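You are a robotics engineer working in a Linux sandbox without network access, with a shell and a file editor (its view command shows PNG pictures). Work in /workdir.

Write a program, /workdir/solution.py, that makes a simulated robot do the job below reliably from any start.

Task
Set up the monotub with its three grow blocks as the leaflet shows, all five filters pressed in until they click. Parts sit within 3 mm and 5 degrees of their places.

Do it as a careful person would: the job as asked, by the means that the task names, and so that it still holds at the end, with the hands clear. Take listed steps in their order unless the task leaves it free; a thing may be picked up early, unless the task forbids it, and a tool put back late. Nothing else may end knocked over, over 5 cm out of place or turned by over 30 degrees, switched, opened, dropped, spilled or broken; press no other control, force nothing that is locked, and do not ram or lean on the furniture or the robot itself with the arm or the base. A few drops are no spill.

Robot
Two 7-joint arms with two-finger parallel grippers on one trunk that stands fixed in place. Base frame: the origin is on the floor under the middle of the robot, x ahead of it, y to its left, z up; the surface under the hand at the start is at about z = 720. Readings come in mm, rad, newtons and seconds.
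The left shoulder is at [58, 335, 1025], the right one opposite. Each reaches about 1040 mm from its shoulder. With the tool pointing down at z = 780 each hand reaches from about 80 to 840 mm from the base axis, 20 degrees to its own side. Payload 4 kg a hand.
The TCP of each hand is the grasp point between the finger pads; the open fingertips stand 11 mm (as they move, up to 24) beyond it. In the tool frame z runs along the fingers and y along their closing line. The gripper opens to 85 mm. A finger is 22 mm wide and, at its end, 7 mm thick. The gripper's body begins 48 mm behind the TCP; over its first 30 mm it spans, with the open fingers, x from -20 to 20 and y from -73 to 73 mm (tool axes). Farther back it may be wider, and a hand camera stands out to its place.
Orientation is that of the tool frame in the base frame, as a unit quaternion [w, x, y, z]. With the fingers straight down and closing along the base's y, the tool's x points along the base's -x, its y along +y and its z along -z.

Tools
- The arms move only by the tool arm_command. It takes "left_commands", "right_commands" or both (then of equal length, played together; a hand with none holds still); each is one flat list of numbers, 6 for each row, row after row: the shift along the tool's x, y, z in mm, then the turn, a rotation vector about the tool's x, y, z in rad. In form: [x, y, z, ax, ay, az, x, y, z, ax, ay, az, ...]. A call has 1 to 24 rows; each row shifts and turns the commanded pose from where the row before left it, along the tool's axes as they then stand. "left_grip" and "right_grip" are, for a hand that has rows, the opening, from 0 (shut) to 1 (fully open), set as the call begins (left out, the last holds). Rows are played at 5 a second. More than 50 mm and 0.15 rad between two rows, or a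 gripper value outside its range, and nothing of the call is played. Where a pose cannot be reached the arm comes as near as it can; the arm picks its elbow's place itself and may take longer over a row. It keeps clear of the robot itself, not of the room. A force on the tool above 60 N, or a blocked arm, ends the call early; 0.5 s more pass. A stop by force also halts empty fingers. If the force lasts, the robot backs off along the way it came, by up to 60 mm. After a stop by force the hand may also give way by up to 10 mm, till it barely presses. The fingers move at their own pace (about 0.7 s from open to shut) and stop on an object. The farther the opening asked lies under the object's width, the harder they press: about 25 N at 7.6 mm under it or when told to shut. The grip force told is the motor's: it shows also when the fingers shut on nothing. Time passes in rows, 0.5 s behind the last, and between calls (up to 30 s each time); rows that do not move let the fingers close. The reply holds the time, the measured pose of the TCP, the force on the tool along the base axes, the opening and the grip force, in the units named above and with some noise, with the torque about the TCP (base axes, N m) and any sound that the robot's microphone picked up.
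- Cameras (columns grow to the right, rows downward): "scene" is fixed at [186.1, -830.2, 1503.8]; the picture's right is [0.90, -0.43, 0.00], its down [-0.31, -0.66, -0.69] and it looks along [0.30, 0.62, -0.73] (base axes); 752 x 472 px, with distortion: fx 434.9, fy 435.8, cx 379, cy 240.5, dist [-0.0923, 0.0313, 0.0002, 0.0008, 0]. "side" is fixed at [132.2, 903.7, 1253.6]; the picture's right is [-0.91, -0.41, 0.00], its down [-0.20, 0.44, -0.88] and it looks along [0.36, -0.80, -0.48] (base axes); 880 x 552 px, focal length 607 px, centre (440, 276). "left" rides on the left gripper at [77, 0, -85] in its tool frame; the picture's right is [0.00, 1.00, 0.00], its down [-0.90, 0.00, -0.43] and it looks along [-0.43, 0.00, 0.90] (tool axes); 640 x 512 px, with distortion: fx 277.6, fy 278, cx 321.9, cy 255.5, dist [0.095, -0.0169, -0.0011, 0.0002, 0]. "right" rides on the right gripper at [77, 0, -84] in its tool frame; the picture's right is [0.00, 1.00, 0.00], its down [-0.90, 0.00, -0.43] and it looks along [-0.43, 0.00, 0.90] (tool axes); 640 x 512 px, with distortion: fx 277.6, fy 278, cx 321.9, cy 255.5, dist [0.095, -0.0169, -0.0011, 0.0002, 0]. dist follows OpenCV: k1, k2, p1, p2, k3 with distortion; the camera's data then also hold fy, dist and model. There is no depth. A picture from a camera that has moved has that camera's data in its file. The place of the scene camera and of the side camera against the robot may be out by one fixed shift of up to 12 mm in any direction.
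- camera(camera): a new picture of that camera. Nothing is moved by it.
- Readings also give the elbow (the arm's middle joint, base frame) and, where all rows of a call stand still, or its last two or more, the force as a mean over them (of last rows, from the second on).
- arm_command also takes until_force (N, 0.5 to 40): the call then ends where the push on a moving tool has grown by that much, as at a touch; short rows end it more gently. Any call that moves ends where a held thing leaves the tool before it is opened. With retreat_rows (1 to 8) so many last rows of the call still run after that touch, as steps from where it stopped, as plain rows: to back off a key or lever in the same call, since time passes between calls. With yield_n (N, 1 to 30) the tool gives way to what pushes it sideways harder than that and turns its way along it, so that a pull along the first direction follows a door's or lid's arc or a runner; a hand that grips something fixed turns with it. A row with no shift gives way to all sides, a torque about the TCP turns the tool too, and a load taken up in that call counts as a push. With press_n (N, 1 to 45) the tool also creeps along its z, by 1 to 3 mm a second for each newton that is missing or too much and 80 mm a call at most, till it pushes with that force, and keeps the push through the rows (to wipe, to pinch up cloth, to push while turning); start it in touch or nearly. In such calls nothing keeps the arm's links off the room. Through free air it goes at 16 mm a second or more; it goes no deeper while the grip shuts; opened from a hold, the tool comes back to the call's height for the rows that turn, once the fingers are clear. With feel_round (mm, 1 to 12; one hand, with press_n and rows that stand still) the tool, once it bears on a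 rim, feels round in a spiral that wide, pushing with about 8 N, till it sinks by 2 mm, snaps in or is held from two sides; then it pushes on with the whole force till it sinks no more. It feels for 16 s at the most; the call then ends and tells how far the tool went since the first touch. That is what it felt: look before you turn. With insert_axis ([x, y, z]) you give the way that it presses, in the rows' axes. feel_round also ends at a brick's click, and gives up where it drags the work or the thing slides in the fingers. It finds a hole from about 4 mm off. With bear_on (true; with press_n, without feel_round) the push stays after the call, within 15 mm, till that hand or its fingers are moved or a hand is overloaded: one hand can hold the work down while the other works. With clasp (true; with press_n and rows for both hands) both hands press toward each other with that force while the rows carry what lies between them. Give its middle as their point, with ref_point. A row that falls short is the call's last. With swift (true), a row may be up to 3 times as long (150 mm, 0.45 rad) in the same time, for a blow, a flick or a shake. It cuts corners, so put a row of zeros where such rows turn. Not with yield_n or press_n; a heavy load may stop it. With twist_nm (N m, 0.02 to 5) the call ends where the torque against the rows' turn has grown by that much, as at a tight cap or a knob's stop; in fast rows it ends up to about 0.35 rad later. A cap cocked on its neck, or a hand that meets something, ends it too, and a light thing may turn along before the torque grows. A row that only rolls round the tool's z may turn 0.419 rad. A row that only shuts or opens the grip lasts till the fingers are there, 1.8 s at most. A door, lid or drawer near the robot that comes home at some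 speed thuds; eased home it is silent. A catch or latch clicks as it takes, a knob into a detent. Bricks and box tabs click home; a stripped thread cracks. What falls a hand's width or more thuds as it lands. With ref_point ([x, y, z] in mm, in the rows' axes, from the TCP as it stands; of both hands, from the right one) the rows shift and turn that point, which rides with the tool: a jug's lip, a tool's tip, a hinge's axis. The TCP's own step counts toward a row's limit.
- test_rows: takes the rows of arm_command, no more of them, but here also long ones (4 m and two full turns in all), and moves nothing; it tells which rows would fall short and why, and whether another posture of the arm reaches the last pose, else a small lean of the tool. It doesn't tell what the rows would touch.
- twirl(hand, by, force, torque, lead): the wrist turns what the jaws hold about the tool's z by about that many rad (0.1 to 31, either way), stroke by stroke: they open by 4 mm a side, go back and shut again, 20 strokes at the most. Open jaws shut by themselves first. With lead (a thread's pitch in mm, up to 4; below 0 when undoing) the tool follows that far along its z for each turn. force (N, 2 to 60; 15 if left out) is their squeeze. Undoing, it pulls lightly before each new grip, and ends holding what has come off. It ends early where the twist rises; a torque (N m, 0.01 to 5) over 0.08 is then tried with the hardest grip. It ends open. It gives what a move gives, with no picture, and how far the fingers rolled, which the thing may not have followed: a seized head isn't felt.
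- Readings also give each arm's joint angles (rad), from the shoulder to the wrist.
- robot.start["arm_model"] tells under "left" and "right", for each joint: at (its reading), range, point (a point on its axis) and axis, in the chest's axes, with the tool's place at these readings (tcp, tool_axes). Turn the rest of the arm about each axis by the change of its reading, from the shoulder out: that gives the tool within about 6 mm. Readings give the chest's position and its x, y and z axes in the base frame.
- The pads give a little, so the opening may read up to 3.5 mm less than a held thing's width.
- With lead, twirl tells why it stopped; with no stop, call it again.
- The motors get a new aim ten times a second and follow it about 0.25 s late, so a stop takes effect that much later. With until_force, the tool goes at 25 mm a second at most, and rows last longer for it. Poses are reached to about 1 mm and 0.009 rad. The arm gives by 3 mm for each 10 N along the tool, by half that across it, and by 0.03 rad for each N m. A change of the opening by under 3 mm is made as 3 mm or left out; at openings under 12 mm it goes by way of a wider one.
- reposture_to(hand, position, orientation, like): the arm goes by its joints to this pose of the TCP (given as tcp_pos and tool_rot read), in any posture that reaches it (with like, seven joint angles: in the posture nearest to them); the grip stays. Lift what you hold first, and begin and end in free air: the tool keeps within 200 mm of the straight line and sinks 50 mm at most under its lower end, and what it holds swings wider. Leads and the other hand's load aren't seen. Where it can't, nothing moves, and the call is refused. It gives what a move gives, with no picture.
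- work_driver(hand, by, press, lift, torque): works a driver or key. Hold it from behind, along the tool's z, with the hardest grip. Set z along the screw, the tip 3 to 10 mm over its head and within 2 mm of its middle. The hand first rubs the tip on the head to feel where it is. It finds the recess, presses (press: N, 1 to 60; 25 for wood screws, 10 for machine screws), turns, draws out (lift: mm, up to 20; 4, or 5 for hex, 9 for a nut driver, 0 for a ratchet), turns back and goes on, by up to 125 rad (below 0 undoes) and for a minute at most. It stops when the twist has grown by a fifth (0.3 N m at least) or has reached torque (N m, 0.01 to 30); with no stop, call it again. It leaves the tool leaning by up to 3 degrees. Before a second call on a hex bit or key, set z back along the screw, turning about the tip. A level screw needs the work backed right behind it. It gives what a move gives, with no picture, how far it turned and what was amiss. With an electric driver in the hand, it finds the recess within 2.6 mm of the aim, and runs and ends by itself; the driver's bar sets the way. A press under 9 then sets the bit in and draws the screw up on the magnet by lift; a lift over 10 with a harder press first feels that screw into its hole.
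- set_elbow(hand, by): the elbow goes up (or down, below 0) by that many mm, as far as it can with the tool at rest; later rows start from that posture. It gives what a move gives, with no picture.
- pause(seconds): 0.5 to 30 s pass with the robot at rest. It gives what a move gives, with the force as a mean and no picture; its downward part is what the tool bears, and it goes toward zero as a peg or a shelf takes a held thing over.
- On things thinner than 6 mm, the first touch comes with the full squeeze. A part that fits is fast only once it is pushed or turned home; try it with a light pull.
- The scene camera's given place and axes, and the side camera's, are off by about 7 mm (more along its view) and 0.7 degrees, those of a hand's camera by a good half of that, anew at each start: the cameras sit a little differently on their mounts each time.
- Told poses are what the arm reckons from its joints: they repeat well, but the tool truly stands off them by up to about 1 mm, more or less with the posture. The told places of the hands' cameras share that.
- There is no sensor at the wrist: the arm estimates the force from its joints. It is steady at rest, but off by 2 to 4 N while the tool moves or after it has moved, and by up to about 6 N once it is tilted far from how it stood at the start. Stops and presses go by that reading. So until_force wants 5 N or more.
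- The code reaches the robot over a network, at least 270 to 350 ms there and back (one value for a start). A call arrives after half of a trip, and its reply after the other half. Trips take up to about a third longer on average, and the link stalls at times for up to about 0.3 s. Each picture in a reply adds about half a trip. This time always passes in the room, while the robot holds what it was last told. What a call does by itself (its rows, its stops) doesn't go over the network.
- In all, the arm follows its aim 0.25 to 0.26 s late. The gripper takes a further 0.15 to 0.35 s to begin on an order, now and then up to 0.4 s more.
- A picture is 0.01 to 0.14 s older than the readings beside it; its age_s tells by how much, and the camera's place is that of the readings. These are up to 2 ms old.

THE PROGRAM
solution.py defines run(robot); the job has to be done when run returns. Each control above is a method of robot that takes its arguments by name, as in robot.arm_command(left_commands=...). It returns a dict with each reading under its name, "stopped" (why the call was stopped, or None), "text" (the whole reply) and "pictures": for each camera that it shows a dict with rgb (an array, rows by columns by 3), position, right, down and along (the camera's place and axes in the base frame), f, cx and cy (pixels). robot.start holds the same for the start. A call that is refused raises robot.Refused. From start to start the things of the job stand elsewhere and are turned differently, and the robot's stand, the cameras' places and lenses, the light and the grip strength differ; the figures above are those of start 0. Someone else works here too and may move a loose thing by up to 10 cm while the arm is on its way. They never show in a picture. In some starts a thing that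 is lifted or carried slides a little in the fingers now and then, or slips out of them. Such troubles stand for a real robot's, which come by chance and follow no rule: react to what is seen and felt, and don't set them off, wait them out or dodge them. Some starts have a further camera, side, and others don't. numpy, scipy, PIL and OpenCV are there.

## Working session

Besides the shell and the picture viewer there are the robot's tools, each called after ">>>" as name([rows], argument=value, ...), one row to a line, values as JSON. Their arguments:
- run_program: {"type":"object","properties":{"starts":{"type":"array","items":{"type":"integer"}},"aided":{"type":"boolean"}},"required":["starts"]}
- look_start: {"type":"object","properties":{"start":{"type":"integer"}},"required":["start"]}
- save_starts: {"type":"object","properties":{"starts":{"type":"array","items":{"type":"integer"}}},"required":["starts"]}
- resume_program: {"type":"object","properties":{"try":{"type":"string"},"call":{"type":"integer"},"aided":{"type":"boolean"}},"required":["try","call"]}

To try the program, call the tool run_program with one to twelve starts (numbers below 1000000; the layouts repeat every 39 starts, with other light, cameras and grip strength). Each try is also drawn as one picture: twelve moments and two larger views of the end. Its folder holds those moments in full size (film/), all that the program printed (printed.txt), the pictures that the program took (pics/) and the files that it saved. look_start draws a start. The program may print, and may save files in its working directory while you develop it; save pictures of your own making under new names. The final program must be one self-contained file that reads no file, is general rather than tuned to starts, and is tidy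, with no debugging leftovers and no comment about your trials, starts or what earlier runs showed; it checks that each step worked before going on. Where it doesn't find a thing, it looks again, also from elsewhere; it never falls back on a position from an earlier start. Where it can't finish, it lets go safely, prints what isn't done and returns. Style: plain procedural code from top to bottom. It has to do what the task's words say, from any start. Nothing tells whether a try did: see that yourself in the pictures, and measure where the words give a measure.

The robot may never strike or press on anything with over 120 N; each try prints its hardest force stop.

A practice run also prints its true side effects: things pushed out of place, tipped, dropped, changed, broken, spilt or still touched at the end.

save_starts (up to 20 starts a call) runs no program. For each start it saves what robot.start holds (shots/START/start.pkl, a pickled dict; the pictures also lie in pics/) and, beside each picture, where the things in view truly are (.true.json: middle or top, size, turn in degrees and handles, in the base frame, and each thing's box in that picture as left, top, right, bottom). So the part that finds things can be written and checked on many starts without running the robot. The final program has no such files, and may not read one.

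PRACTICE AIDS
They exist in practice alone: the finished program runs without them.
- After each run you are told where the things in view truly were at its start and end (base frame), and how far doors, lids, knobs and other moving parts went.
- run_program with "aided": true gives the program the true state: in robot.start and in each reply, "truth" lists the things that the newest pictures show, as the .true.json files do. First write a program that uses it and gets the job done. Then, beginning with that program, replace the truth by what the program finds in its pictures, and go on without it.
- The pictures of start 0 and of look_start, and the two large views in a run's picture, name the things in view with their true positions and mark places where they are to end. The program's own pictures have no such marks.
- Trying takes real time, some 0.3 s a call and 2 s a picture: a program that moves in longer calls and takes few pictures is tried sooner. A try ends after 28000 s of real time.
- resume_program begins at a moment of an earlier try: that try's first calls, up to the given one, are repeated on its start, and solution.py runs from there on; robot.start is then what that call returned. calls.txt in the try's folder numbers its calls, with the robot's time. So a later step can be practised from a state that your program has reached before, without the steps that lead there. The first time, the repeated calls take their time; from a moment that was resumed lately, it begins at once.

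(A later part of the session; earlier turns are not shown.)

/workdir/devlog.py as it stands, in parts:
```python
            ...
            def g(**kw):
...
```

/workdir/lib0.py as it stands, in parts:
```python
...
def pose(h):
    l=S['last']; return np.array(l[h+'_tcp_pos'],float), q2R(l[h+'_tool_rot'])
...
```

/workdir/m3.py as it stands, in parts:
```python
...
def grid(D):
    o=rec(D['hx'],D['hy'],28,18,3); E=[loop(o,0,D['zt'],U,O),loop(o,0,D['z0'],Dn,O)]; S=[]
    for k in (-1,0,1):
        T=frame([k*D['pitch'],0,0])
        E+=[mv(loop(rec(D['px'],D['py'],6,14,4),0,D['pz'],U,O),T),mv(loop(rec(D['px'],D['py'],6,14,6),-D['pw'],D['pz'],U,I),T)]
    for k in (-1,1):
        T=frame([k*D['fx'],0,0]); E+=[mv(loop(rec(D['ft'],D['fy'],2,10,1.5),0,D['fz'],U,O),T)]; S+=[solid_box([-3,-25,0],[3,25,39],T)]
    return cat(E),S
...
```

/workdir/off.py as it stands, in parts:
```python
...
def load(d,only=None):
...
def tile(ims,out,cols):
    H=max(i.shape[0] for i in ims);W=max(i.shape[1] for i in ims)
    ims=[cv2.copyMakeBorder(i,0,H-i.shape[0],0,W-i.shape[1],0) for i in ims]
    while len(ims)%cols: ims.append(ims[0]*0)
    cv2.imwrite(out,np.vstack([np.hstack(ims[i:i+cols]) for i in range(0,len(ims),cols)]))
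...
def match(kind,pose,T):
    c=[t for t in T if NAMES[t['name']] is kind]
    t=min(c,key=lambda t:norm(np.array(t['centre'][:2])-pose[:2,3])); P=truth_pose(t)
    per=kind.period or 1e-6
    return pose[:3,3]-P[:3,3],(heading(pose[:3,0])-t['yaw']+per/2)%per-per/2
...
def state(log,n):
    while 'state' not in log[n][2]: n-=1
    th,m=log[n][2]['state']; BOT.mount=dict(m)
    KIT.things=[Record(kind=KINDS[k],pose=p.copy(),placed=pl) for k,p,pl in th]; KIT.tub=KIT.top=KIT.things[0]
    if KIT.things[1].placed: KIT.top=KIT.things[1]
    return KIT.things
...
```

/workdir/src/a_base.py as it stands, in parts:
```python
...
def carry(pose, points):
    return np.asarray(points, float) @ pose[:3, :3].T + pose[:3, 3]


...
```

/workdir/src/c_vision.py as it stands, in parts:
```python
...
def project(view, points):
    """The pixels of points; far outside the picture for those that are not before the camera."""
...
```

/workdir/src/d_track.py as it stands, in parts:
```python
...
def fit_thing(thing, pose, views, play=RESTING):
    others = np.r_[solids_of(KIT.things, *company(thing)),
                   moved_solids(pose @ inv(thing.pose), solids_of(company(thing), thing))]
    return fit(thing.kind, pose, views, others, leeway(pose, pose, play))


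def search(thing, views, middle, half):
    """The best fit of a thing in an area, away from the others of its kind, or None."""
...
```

View /workdir/tmp/a.png

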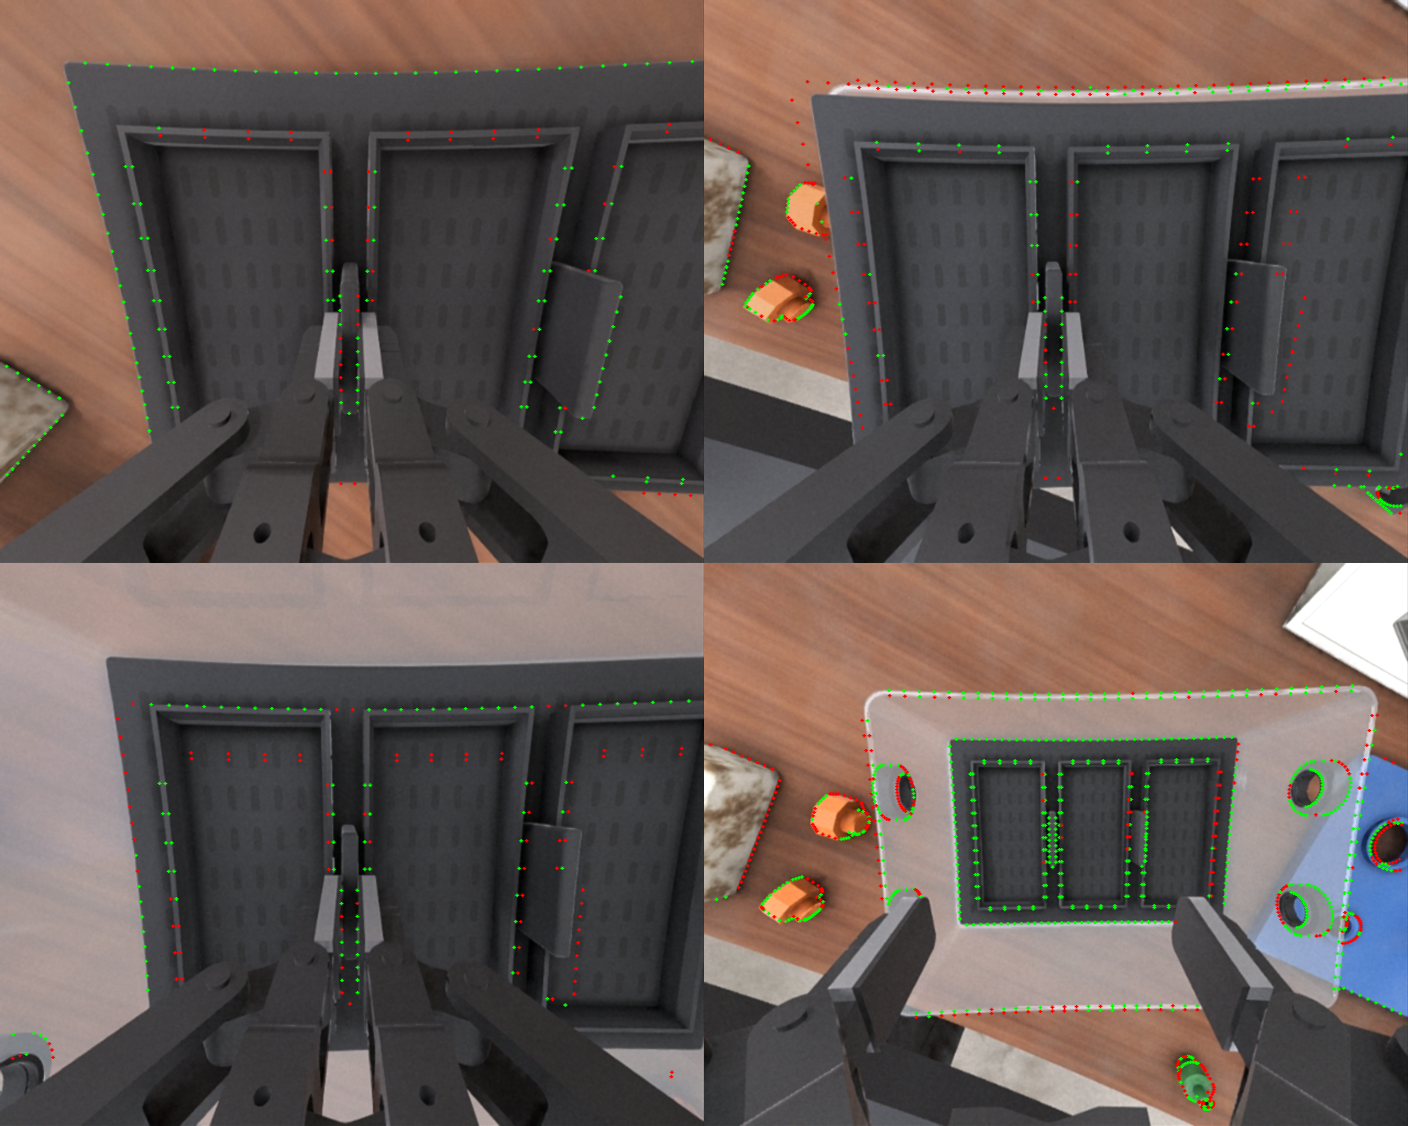

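```bash
cd /workdir && export OPENBLAS_NUM_THREADS=1 && cat > tmp/drift.py <<'E'
import sys,re; sys.path.insert(0,'/workdir')
from off import *
for d in sorted(sum([glob.glob(a) for a in sys.argv[1:]],[])):
    lines=open(d+'/log.txt').read().split('\n')
    ev=[(int(l.split()[0]),l.split()[3][:2],re.search(r'\((\S+) (\S+)',l).groups()) for l in lines if re.match(r'\d+ t\d+ SITS (drain|grow|vent)',l)]
    views,log=load(d,{e[0] for e in ev}); out=[]
    for v,e in zip(views,ev):
        th=state(log,min(v.call+1,len(log)-1)); tub,grid=th[0],th[2]
        T={t['name']:t for t in v.truth}
        s=e[1]
        if 'monotub' in T and 'drain grid' in T:
            o=(np.array(T['drain grid']['centre'])-T['monotub']['centre'])@tub.pose[:3,:3]; s+=' T(%.0f,%.0f)'%tuple(o[:2])
        if e[1]!='ve':
            a=fit_thing(tub,tub.pose,[v]); b=fit_thing(grid,grid.pose,[v]); o=(inv(a.pose)@b.pose)[:2,3]; s+=' (%.1f,%.1f)'%tuple(o)
        out.append(s)
    print(d[9:],' '.join(out))
E
python3 tmp/drift.py 'runs/015_start*' 'runs/014_start1'
```

```text
start1 dr T(1,1) (0.3,0.8) gr T(2,1) (1.0,0.7) gr T(2,1) (1.6,0.9) gr T(2,1) (1.3,0.9) ve T(2,1) ve T(1,1) ve T(2,0) ve T(2,0)
start10 dr T(0,-0) (-0.4,0.0) gr T(1,0) (1.2,-0.1) gr T(1,-0) (0.3,-0.1) gr T(1,0) (0.2,-0.0) ve T(0,-0) ve T(1,-0) ve T(1,-0) ve T(0,-0)
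start11 dr T(-2,-1) (-2.0,-1.6) dr T(-1,1) (-0.1,0.8) gr T(0,1) (0.9,0.9) gr T(-1,1) (-0.2,0.7) gr T(-1,1) (0.1,0.7) ve T(0,1) ve T(0,1) ve T(0,1) ve T(0,1)
start12 dr T(0,-1) (-0.5,-0.4) gr T(1,-1) (1.3,-0.5) gr T(1,-1) (1.0,-0.5) gr T(1,-1) (1.1,-0.4) ve T(1,0) ve T(1,-1) ve T(1,-1) ve T(1,0)
start13 dr T(0,-1) (0.1,-1.3) gr T(2,-2) (2.0,-1.4) gr T(2,-1) (1.9,-1.5) gr T(2,-1) (1.8,-1.3) ve T(3,-1) ve T(2,-2)
start2 
start3 dr T(1,-0) (0.6,-0.0) gr T(2,0) (1.4,-0.0) gr T(1,1) (1.4,0.1) gr T(1,1) (1.3,0.3) ve T(2,0) ve T(1,-0) ve T(1,1) ve T(2,0)
start4 dr T(0,-1) (-0.5,-1.0) gr T(2,-1) (1.5,-0.7) gr T(1,-1) (0.8,-1.0) gr T(1,-1) (1.2,-1.2) ve T(2,-2) ve T(2,-1)
start5 dr T(0,-1) (0.4,-0.6) gr T(0,-1) (1.0,-0.5) gr T(0,-1) (0.0,-0.6) gr T(0,-1) (0.7,-0.5) ve T(0,-1) ve T(0,-1) ve T(0,-1) ve T(0,-1)
start6 dr T(-0,-0) (-0.2,0.3) gr T(2,-0) (2.4,0.3) gr T(2,-0) (2.0,0.2) gr T(2,-0) (-1.2,0.1) ve T(2,-0) ve T(2,-0) ve T(2,-0) ve T(2,-0)
start7 dr T(2,4) (2.8,3.4) dr T(0,-2) (0.9,-2.1) dr T(-4,-0) (-3.3,-0.2) dr T(-4,-1) (-3.7,-0.7) dr T(-0,0) (-0.1,-0.5)
start8 dr T(0,-1) (0.2,-1.1) gr T(1,-1) (1.4,-0.9) gr T(1,-1) (1.5,-1.2) gr T(1,-1) (1.5,-0.9) ve T(1,-1) ve T(1,-1) ve T(1,-1) ve T(1,0)
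start9 dr T(-1,1) (-0.3,0.8) gr T(1,1) (1.3,0.8) gr T(1,1) (1.3,0.9) gr T(1,1) (1.0,0.7) ve T(1,1) ve T(2,1) ve T(1,1) ve T(2,1)
```

```bash
cd /workdir && ls tmp pics runs | head -120; ls runs/00[1-3]*/pics | head -60
```

```text
pics:

runs:
003_start0
004_start0
005_start0
006_start0
007_start0
008_start0
009_start0
010_start39
010_start40
010_start41
010_start42
010_start43
010_start44
010_start45
010_start46
010_start47
010_start48
010_start49
010_start50
011_start0
012_start0
012_start1
012_start5
013_start1
013_start5
014_start0
014_start1
015_start10
015_start11
015_start12
015_start13
015_start2
015_start3
015_start4
015_start5
015_start6
015_start7
015_start8
015_start9

tmp:
a.png
b.png
c.png
cal1.py
cal2.py
col.py
dims.py
drift.py
e1.py
e2.py
e3.py
e4.py
e5.py
e6.py
e7.py
f1.png
f11.png
f2.png
f22.png
f26.png
f3.png
f30.png
f4.png
f5.png
fit39.pkl
fit40.pkl
fit41.pkl
fit42.pkl
fit43.pkl
fit44.pkl
fit45.pkl
fit46.pkl
fit47.pkl
fit48.pkl
fit49.pkl
fit50.pkl
lay.py
leaf0.png
leaf1.png
leaf2.png
leaf3.png
leaf4.png
leaf5.png
leaf6.png
leaf7.png
mount.py
o1
o2
p13.py
s1.py
sheet.py
sheet0.png
sheet1.png
sheet2.png
slides.py
slips.py
t1.py
t2.py
t3.py
t4.py
tomo.py
tr.py
trk.py
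000_left.json
000_left.png
000_right.json
000_right.png
000_scene.json
000_scene.png
000_side.json
000_side.png
003_right.json
003_right.png
006_right.json
006_right.png
008_right.json
008_right.png
010_right.json
010_right.png
013_right.json
013_right.png
015_right.json
015_right.png
018_right.json
018_right.png
```

```bash
cd /workdir && python3 -c "
import cv2,numpy as np
for k in range(8): print(cv2.imread(f'tmp/leaf{k}.png').shape)
"; python3 -c "
from off import *
views,log=load('runs/015_start9',None)
import re
c=[int(l.split()[0]) for l in open('runs/015_start9/log.txt') if 'locate humidity' in l or 'SITS humidity' in l][-2:]
ims=[]
for v in views:
    if v.call in c:
        th=state(log,v.call+1); g=th[-3]; uv=project(v,carry(g.pose,[(0,0,25)]))[0].astype(int)
        ims.append(cv2.resize(np.clip(v.image[uv[1]-60:uv[1]+60,uv[0]-60:uv[0]+60,::-1],0,255).astype(np.uint8),(420,420),interpolation=cv2.INTER_CUBIC))
for k in (5,6,7):
    a=cv2.imread(f'tmp/leaf{k}.png'); s=420/a.shape[0]; ims.append(cv2.resize(a,None,fx=s,fy=s))
tile(ims,'tmp/a.png',3)"
```

```text
(1071, 1664, 3)
(1071, 1664, 3)
(1071, 1664, 3)
(1071, 1664, 3)
(1071, 1664, 3)
(1071, 1664, 3)
(1071, 1664, 3)
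(1071, 1664, 3)
```

View /workdir/tmp/a.png

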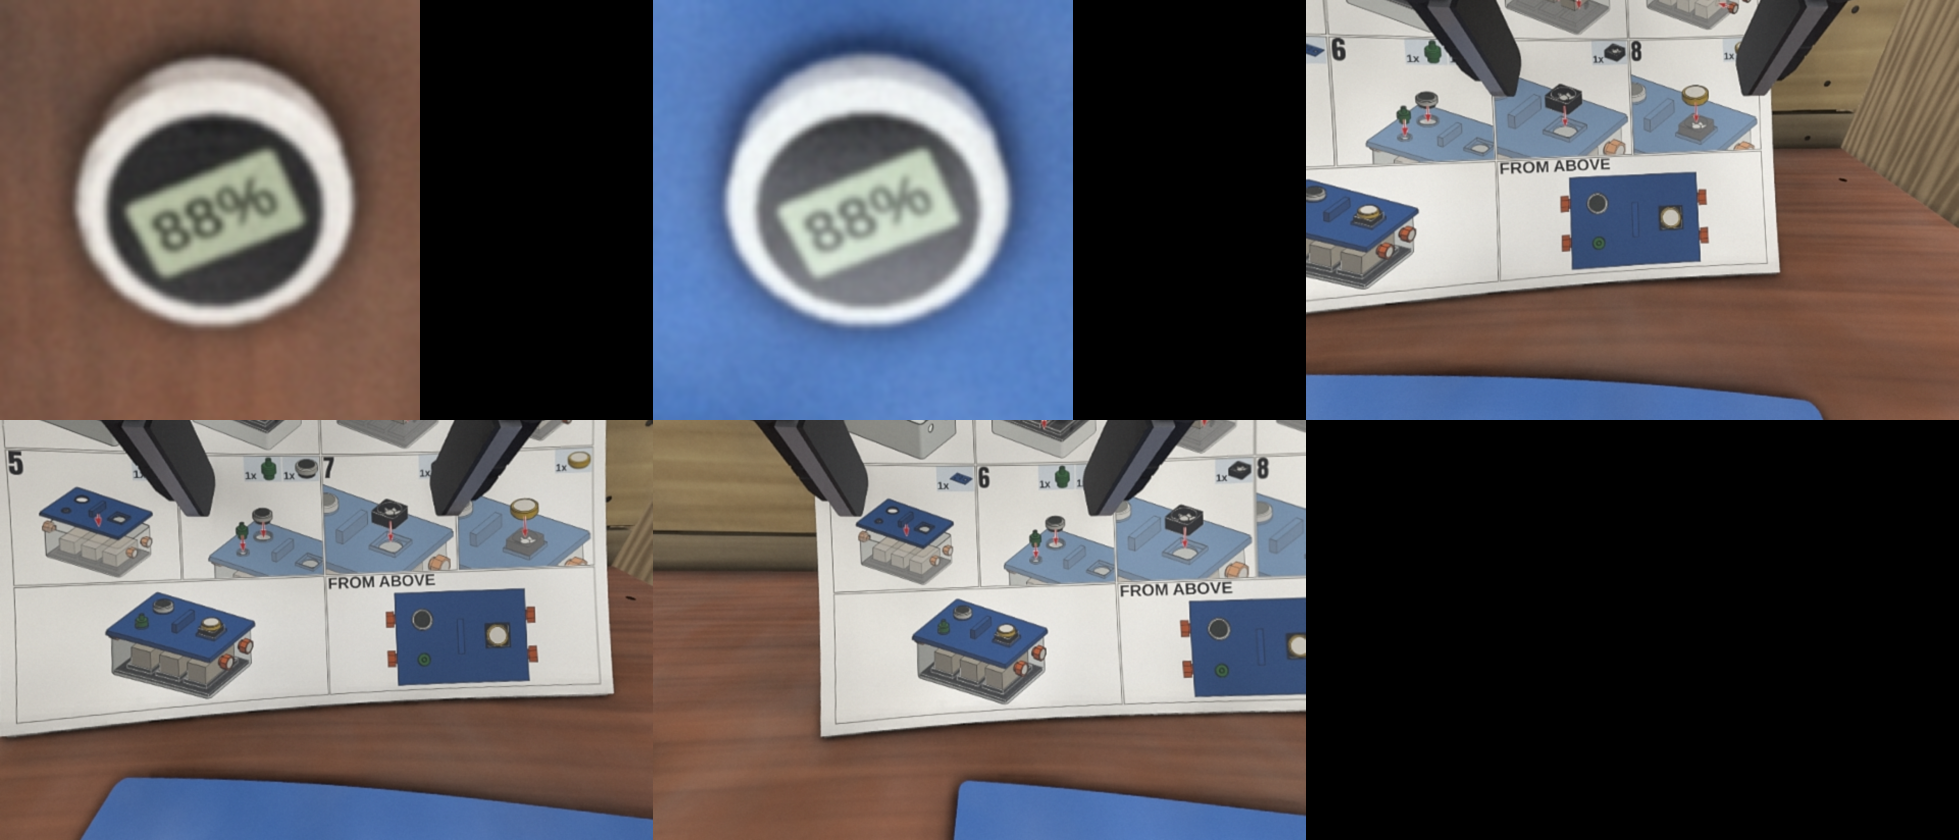

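```bash
cd /workdir && python3 -c "
import cv2,numpy as np
a=cv2.imread('runs/015_start3/film.png')[600:,:640]; b=cv2.imread('runs/015_start8/film.png')[600:,:640]
cv2.imwrite('tmp/a.png',cv2.resize(np.hstack([a[80:330,150:600],b[80:330,150:600]]),None,fx=2,fy=2,interpolation=cv2.INTER_CUBIC))"
```

```text
(no output)
```

View /workdir/tmp/a.png

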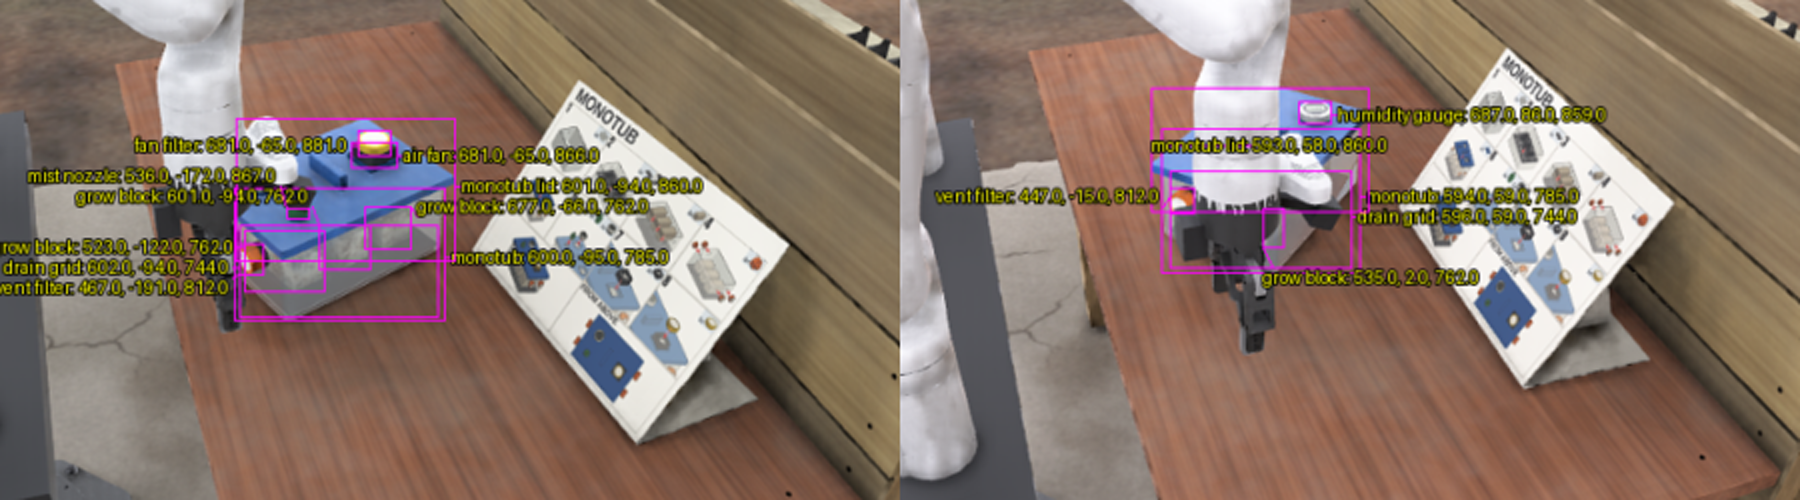

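```bash
cd /workdir && export OPENBLAS_NUM_THREADS=1 && python3 - <<'E'
import json,glob,re,collections,numpy as np
L={}
for s in range(39):
    T={}
    for f in glob.glob(f'shots/{s}/pics/*.true.json'):
        for t in json.load(open(f))['things']: T[t['name']]=t
    if 'leaflet' in T: L[s]=(T['leaflet']['centre'][:2],T['leaflet']['yaw'],T['monotub']['centre'][:2]); last=T['leaflet']
print(last,len(L)); print(' '.join('%d:(%d,%d,%d|%d,%d)'%(s,*v[0],v[1],*v[2]) for s,v in L.items()))
S=collections.defaultdict(list)
for d in glob.glob('runs/015*')+['runs/014_start1']:
    prev=None; lines=open(d+'/log.txt').read().split('\n')
    cnt=collections.Counter(l.split()[0] for l in lines if ' locate ' in l)
    for l in lines:
        m=re.match(r'(\d+) t\d+ (locate|in hand|SITS) (.*) \(.*\) (\S+) (\d+)$',l)
        if m: S[(m.group(2)+('*' if cnt[m.group(1)]>3 else ''),m.group(3))].append(float(m.group(4)))
for k in sorted(S): print(k,len(S[k]),np.percentile(S[k],[0,3,10,50,90]).round(2))
E
grep -h lowered runs/015*/log.txt | awk '$6+0>2.0' | head; python3 -c "
from off import *
views,log=load('runs/015_start5',set(range(12)))
tile([np.clip(v.image[:,:,::-1],0,255).astype(np.uint8) for v in views if v.hand=='right'][1:],'tmp/a.png',3)"
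```

```text
{'name': 'leaflet', 'centre': [860.0, -301.0, 853.0], 'size': [420.0, 193.0, 265.0], 'yaw': -88.0, 'tilt': 0, 'foot_top_z': [720.0, 985.0], 'box': [-19, 339, 137, 528]} 5
1:(880,-408,-88|450,-100) 5:(826,-448,-87|546,-52) 7:(835,-383,-92|488,-102) 11:(879,-429,-86|577,-108) 29:(860,-301,-88|450,50)
('SITS', 'drain grid') 17 [0.86 0.86 0.87 0.91 0.94]
('SITS', 'fan') 8 [0.72 0.72 0.72 0.77 0.85]
('SITS', 'fan filter') 8 [0.94 0.94 0.94 0.95 0.95]
('SITS', 'grow block') 33 [0.9  0.91 0.93 0.94 0.94]
('SITS', 'humidity gauge') 8 [0.93 0.93 0.94 0.95 0.95]
('SITS', 'lid') 9 [0.92 0.92 0.94 0.96 0.97]
('SITS', 'mist nozzle') 8 [0.85 0.86 0.88 0.93 0.95]
('SITS', 'vent filter') 40 [0.74 0.76 0.83 0.94 0.95]
('in hand', 'drain grid') 70 [0.49 0.55 0.74 0.82 0.85]
('in hand', 'fan') 16 [0.6  0.6  0.62 0.66 0.71]
('in hand', 'fan filter') 16 [0.84 0.84 0.86 0.89 0.9 ]
('in hand', 'grow block') 105 [0.36 0.74 0.77 0.83 0.88]
('in hand', 'humidity gauge') 16 [0.67 0.7  0.73 0.8  0.86]
('in hand', 'lid') 18 [0.83 0.84 0.84 0.86 0.88]
('in hand', 'mist nozzle') 16 [0.72 0.75 0.78 0.82 0.85]
('in hand', 'vent filter') 173 [0.7  0.72 0.74 0.77 0.86]
('locate', 'drain grid') 28 [0.67 0.68 0.7  0.84 0.93]
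('locate', 'fan') 10 [0.13 0.26 0.56 0.8  0.84]
('locate', 'fan filter') 9 [0.85 0.87 0.91 0.95 0.95]
('locate', 'grow block') 40 [0.81 0.87 0.92 0.94 0.94]
('locate', 'humidity gauge') 8 [0.86 0.87 0.9  0.94 0.95]
('locate', 'lid') 74 [0.56 0.64 0.76 0.88 0.94]
('locate', 'mist nozzle') 14 [0.81 0.82 0.85 0.88 0.92]
('locate', 'tub') 316 [0.21 0.47 0.58 0.8  0.89]
('locate', 'vent filter') 49 [0.82 0.83 0.86 0.89 0.93]
('locate*', 'drain grid') 11 [0.1  0.1  0.11 0.72 0.8 ]
('locate*', 'fan') 43 [0.67 0.69 0.72 0.85 0.91]
('locate*', 'fan filter') 43 [0.72 0.72 0.74 0.88 0.96]
('locate*', 'grow block') 63 [0.07 0.17 0.45 0.88 0.93]
('locate*', 'humidity gauge') 43 [0.8  0.82 0.84 0.93 0.97]
('locate*', 'lid') 43 [0.75 0.79 0.86 0.91 0.94]
('locate*', 'mist nozzle') 43 [0.58 0.61 0.66 0.78 0.92]
('locate*', 'tub') 37 [0.74 0.78 0.8  0.86 0.89]
('locate*', 'vent filter') 121 [0.68 0.73 0.8  0.88 0.93]
82 t186 lowered (0.2 0.4 2.1 | 0.2 -0.0 0.2) [-2.7, 0.6, 4.1]
```

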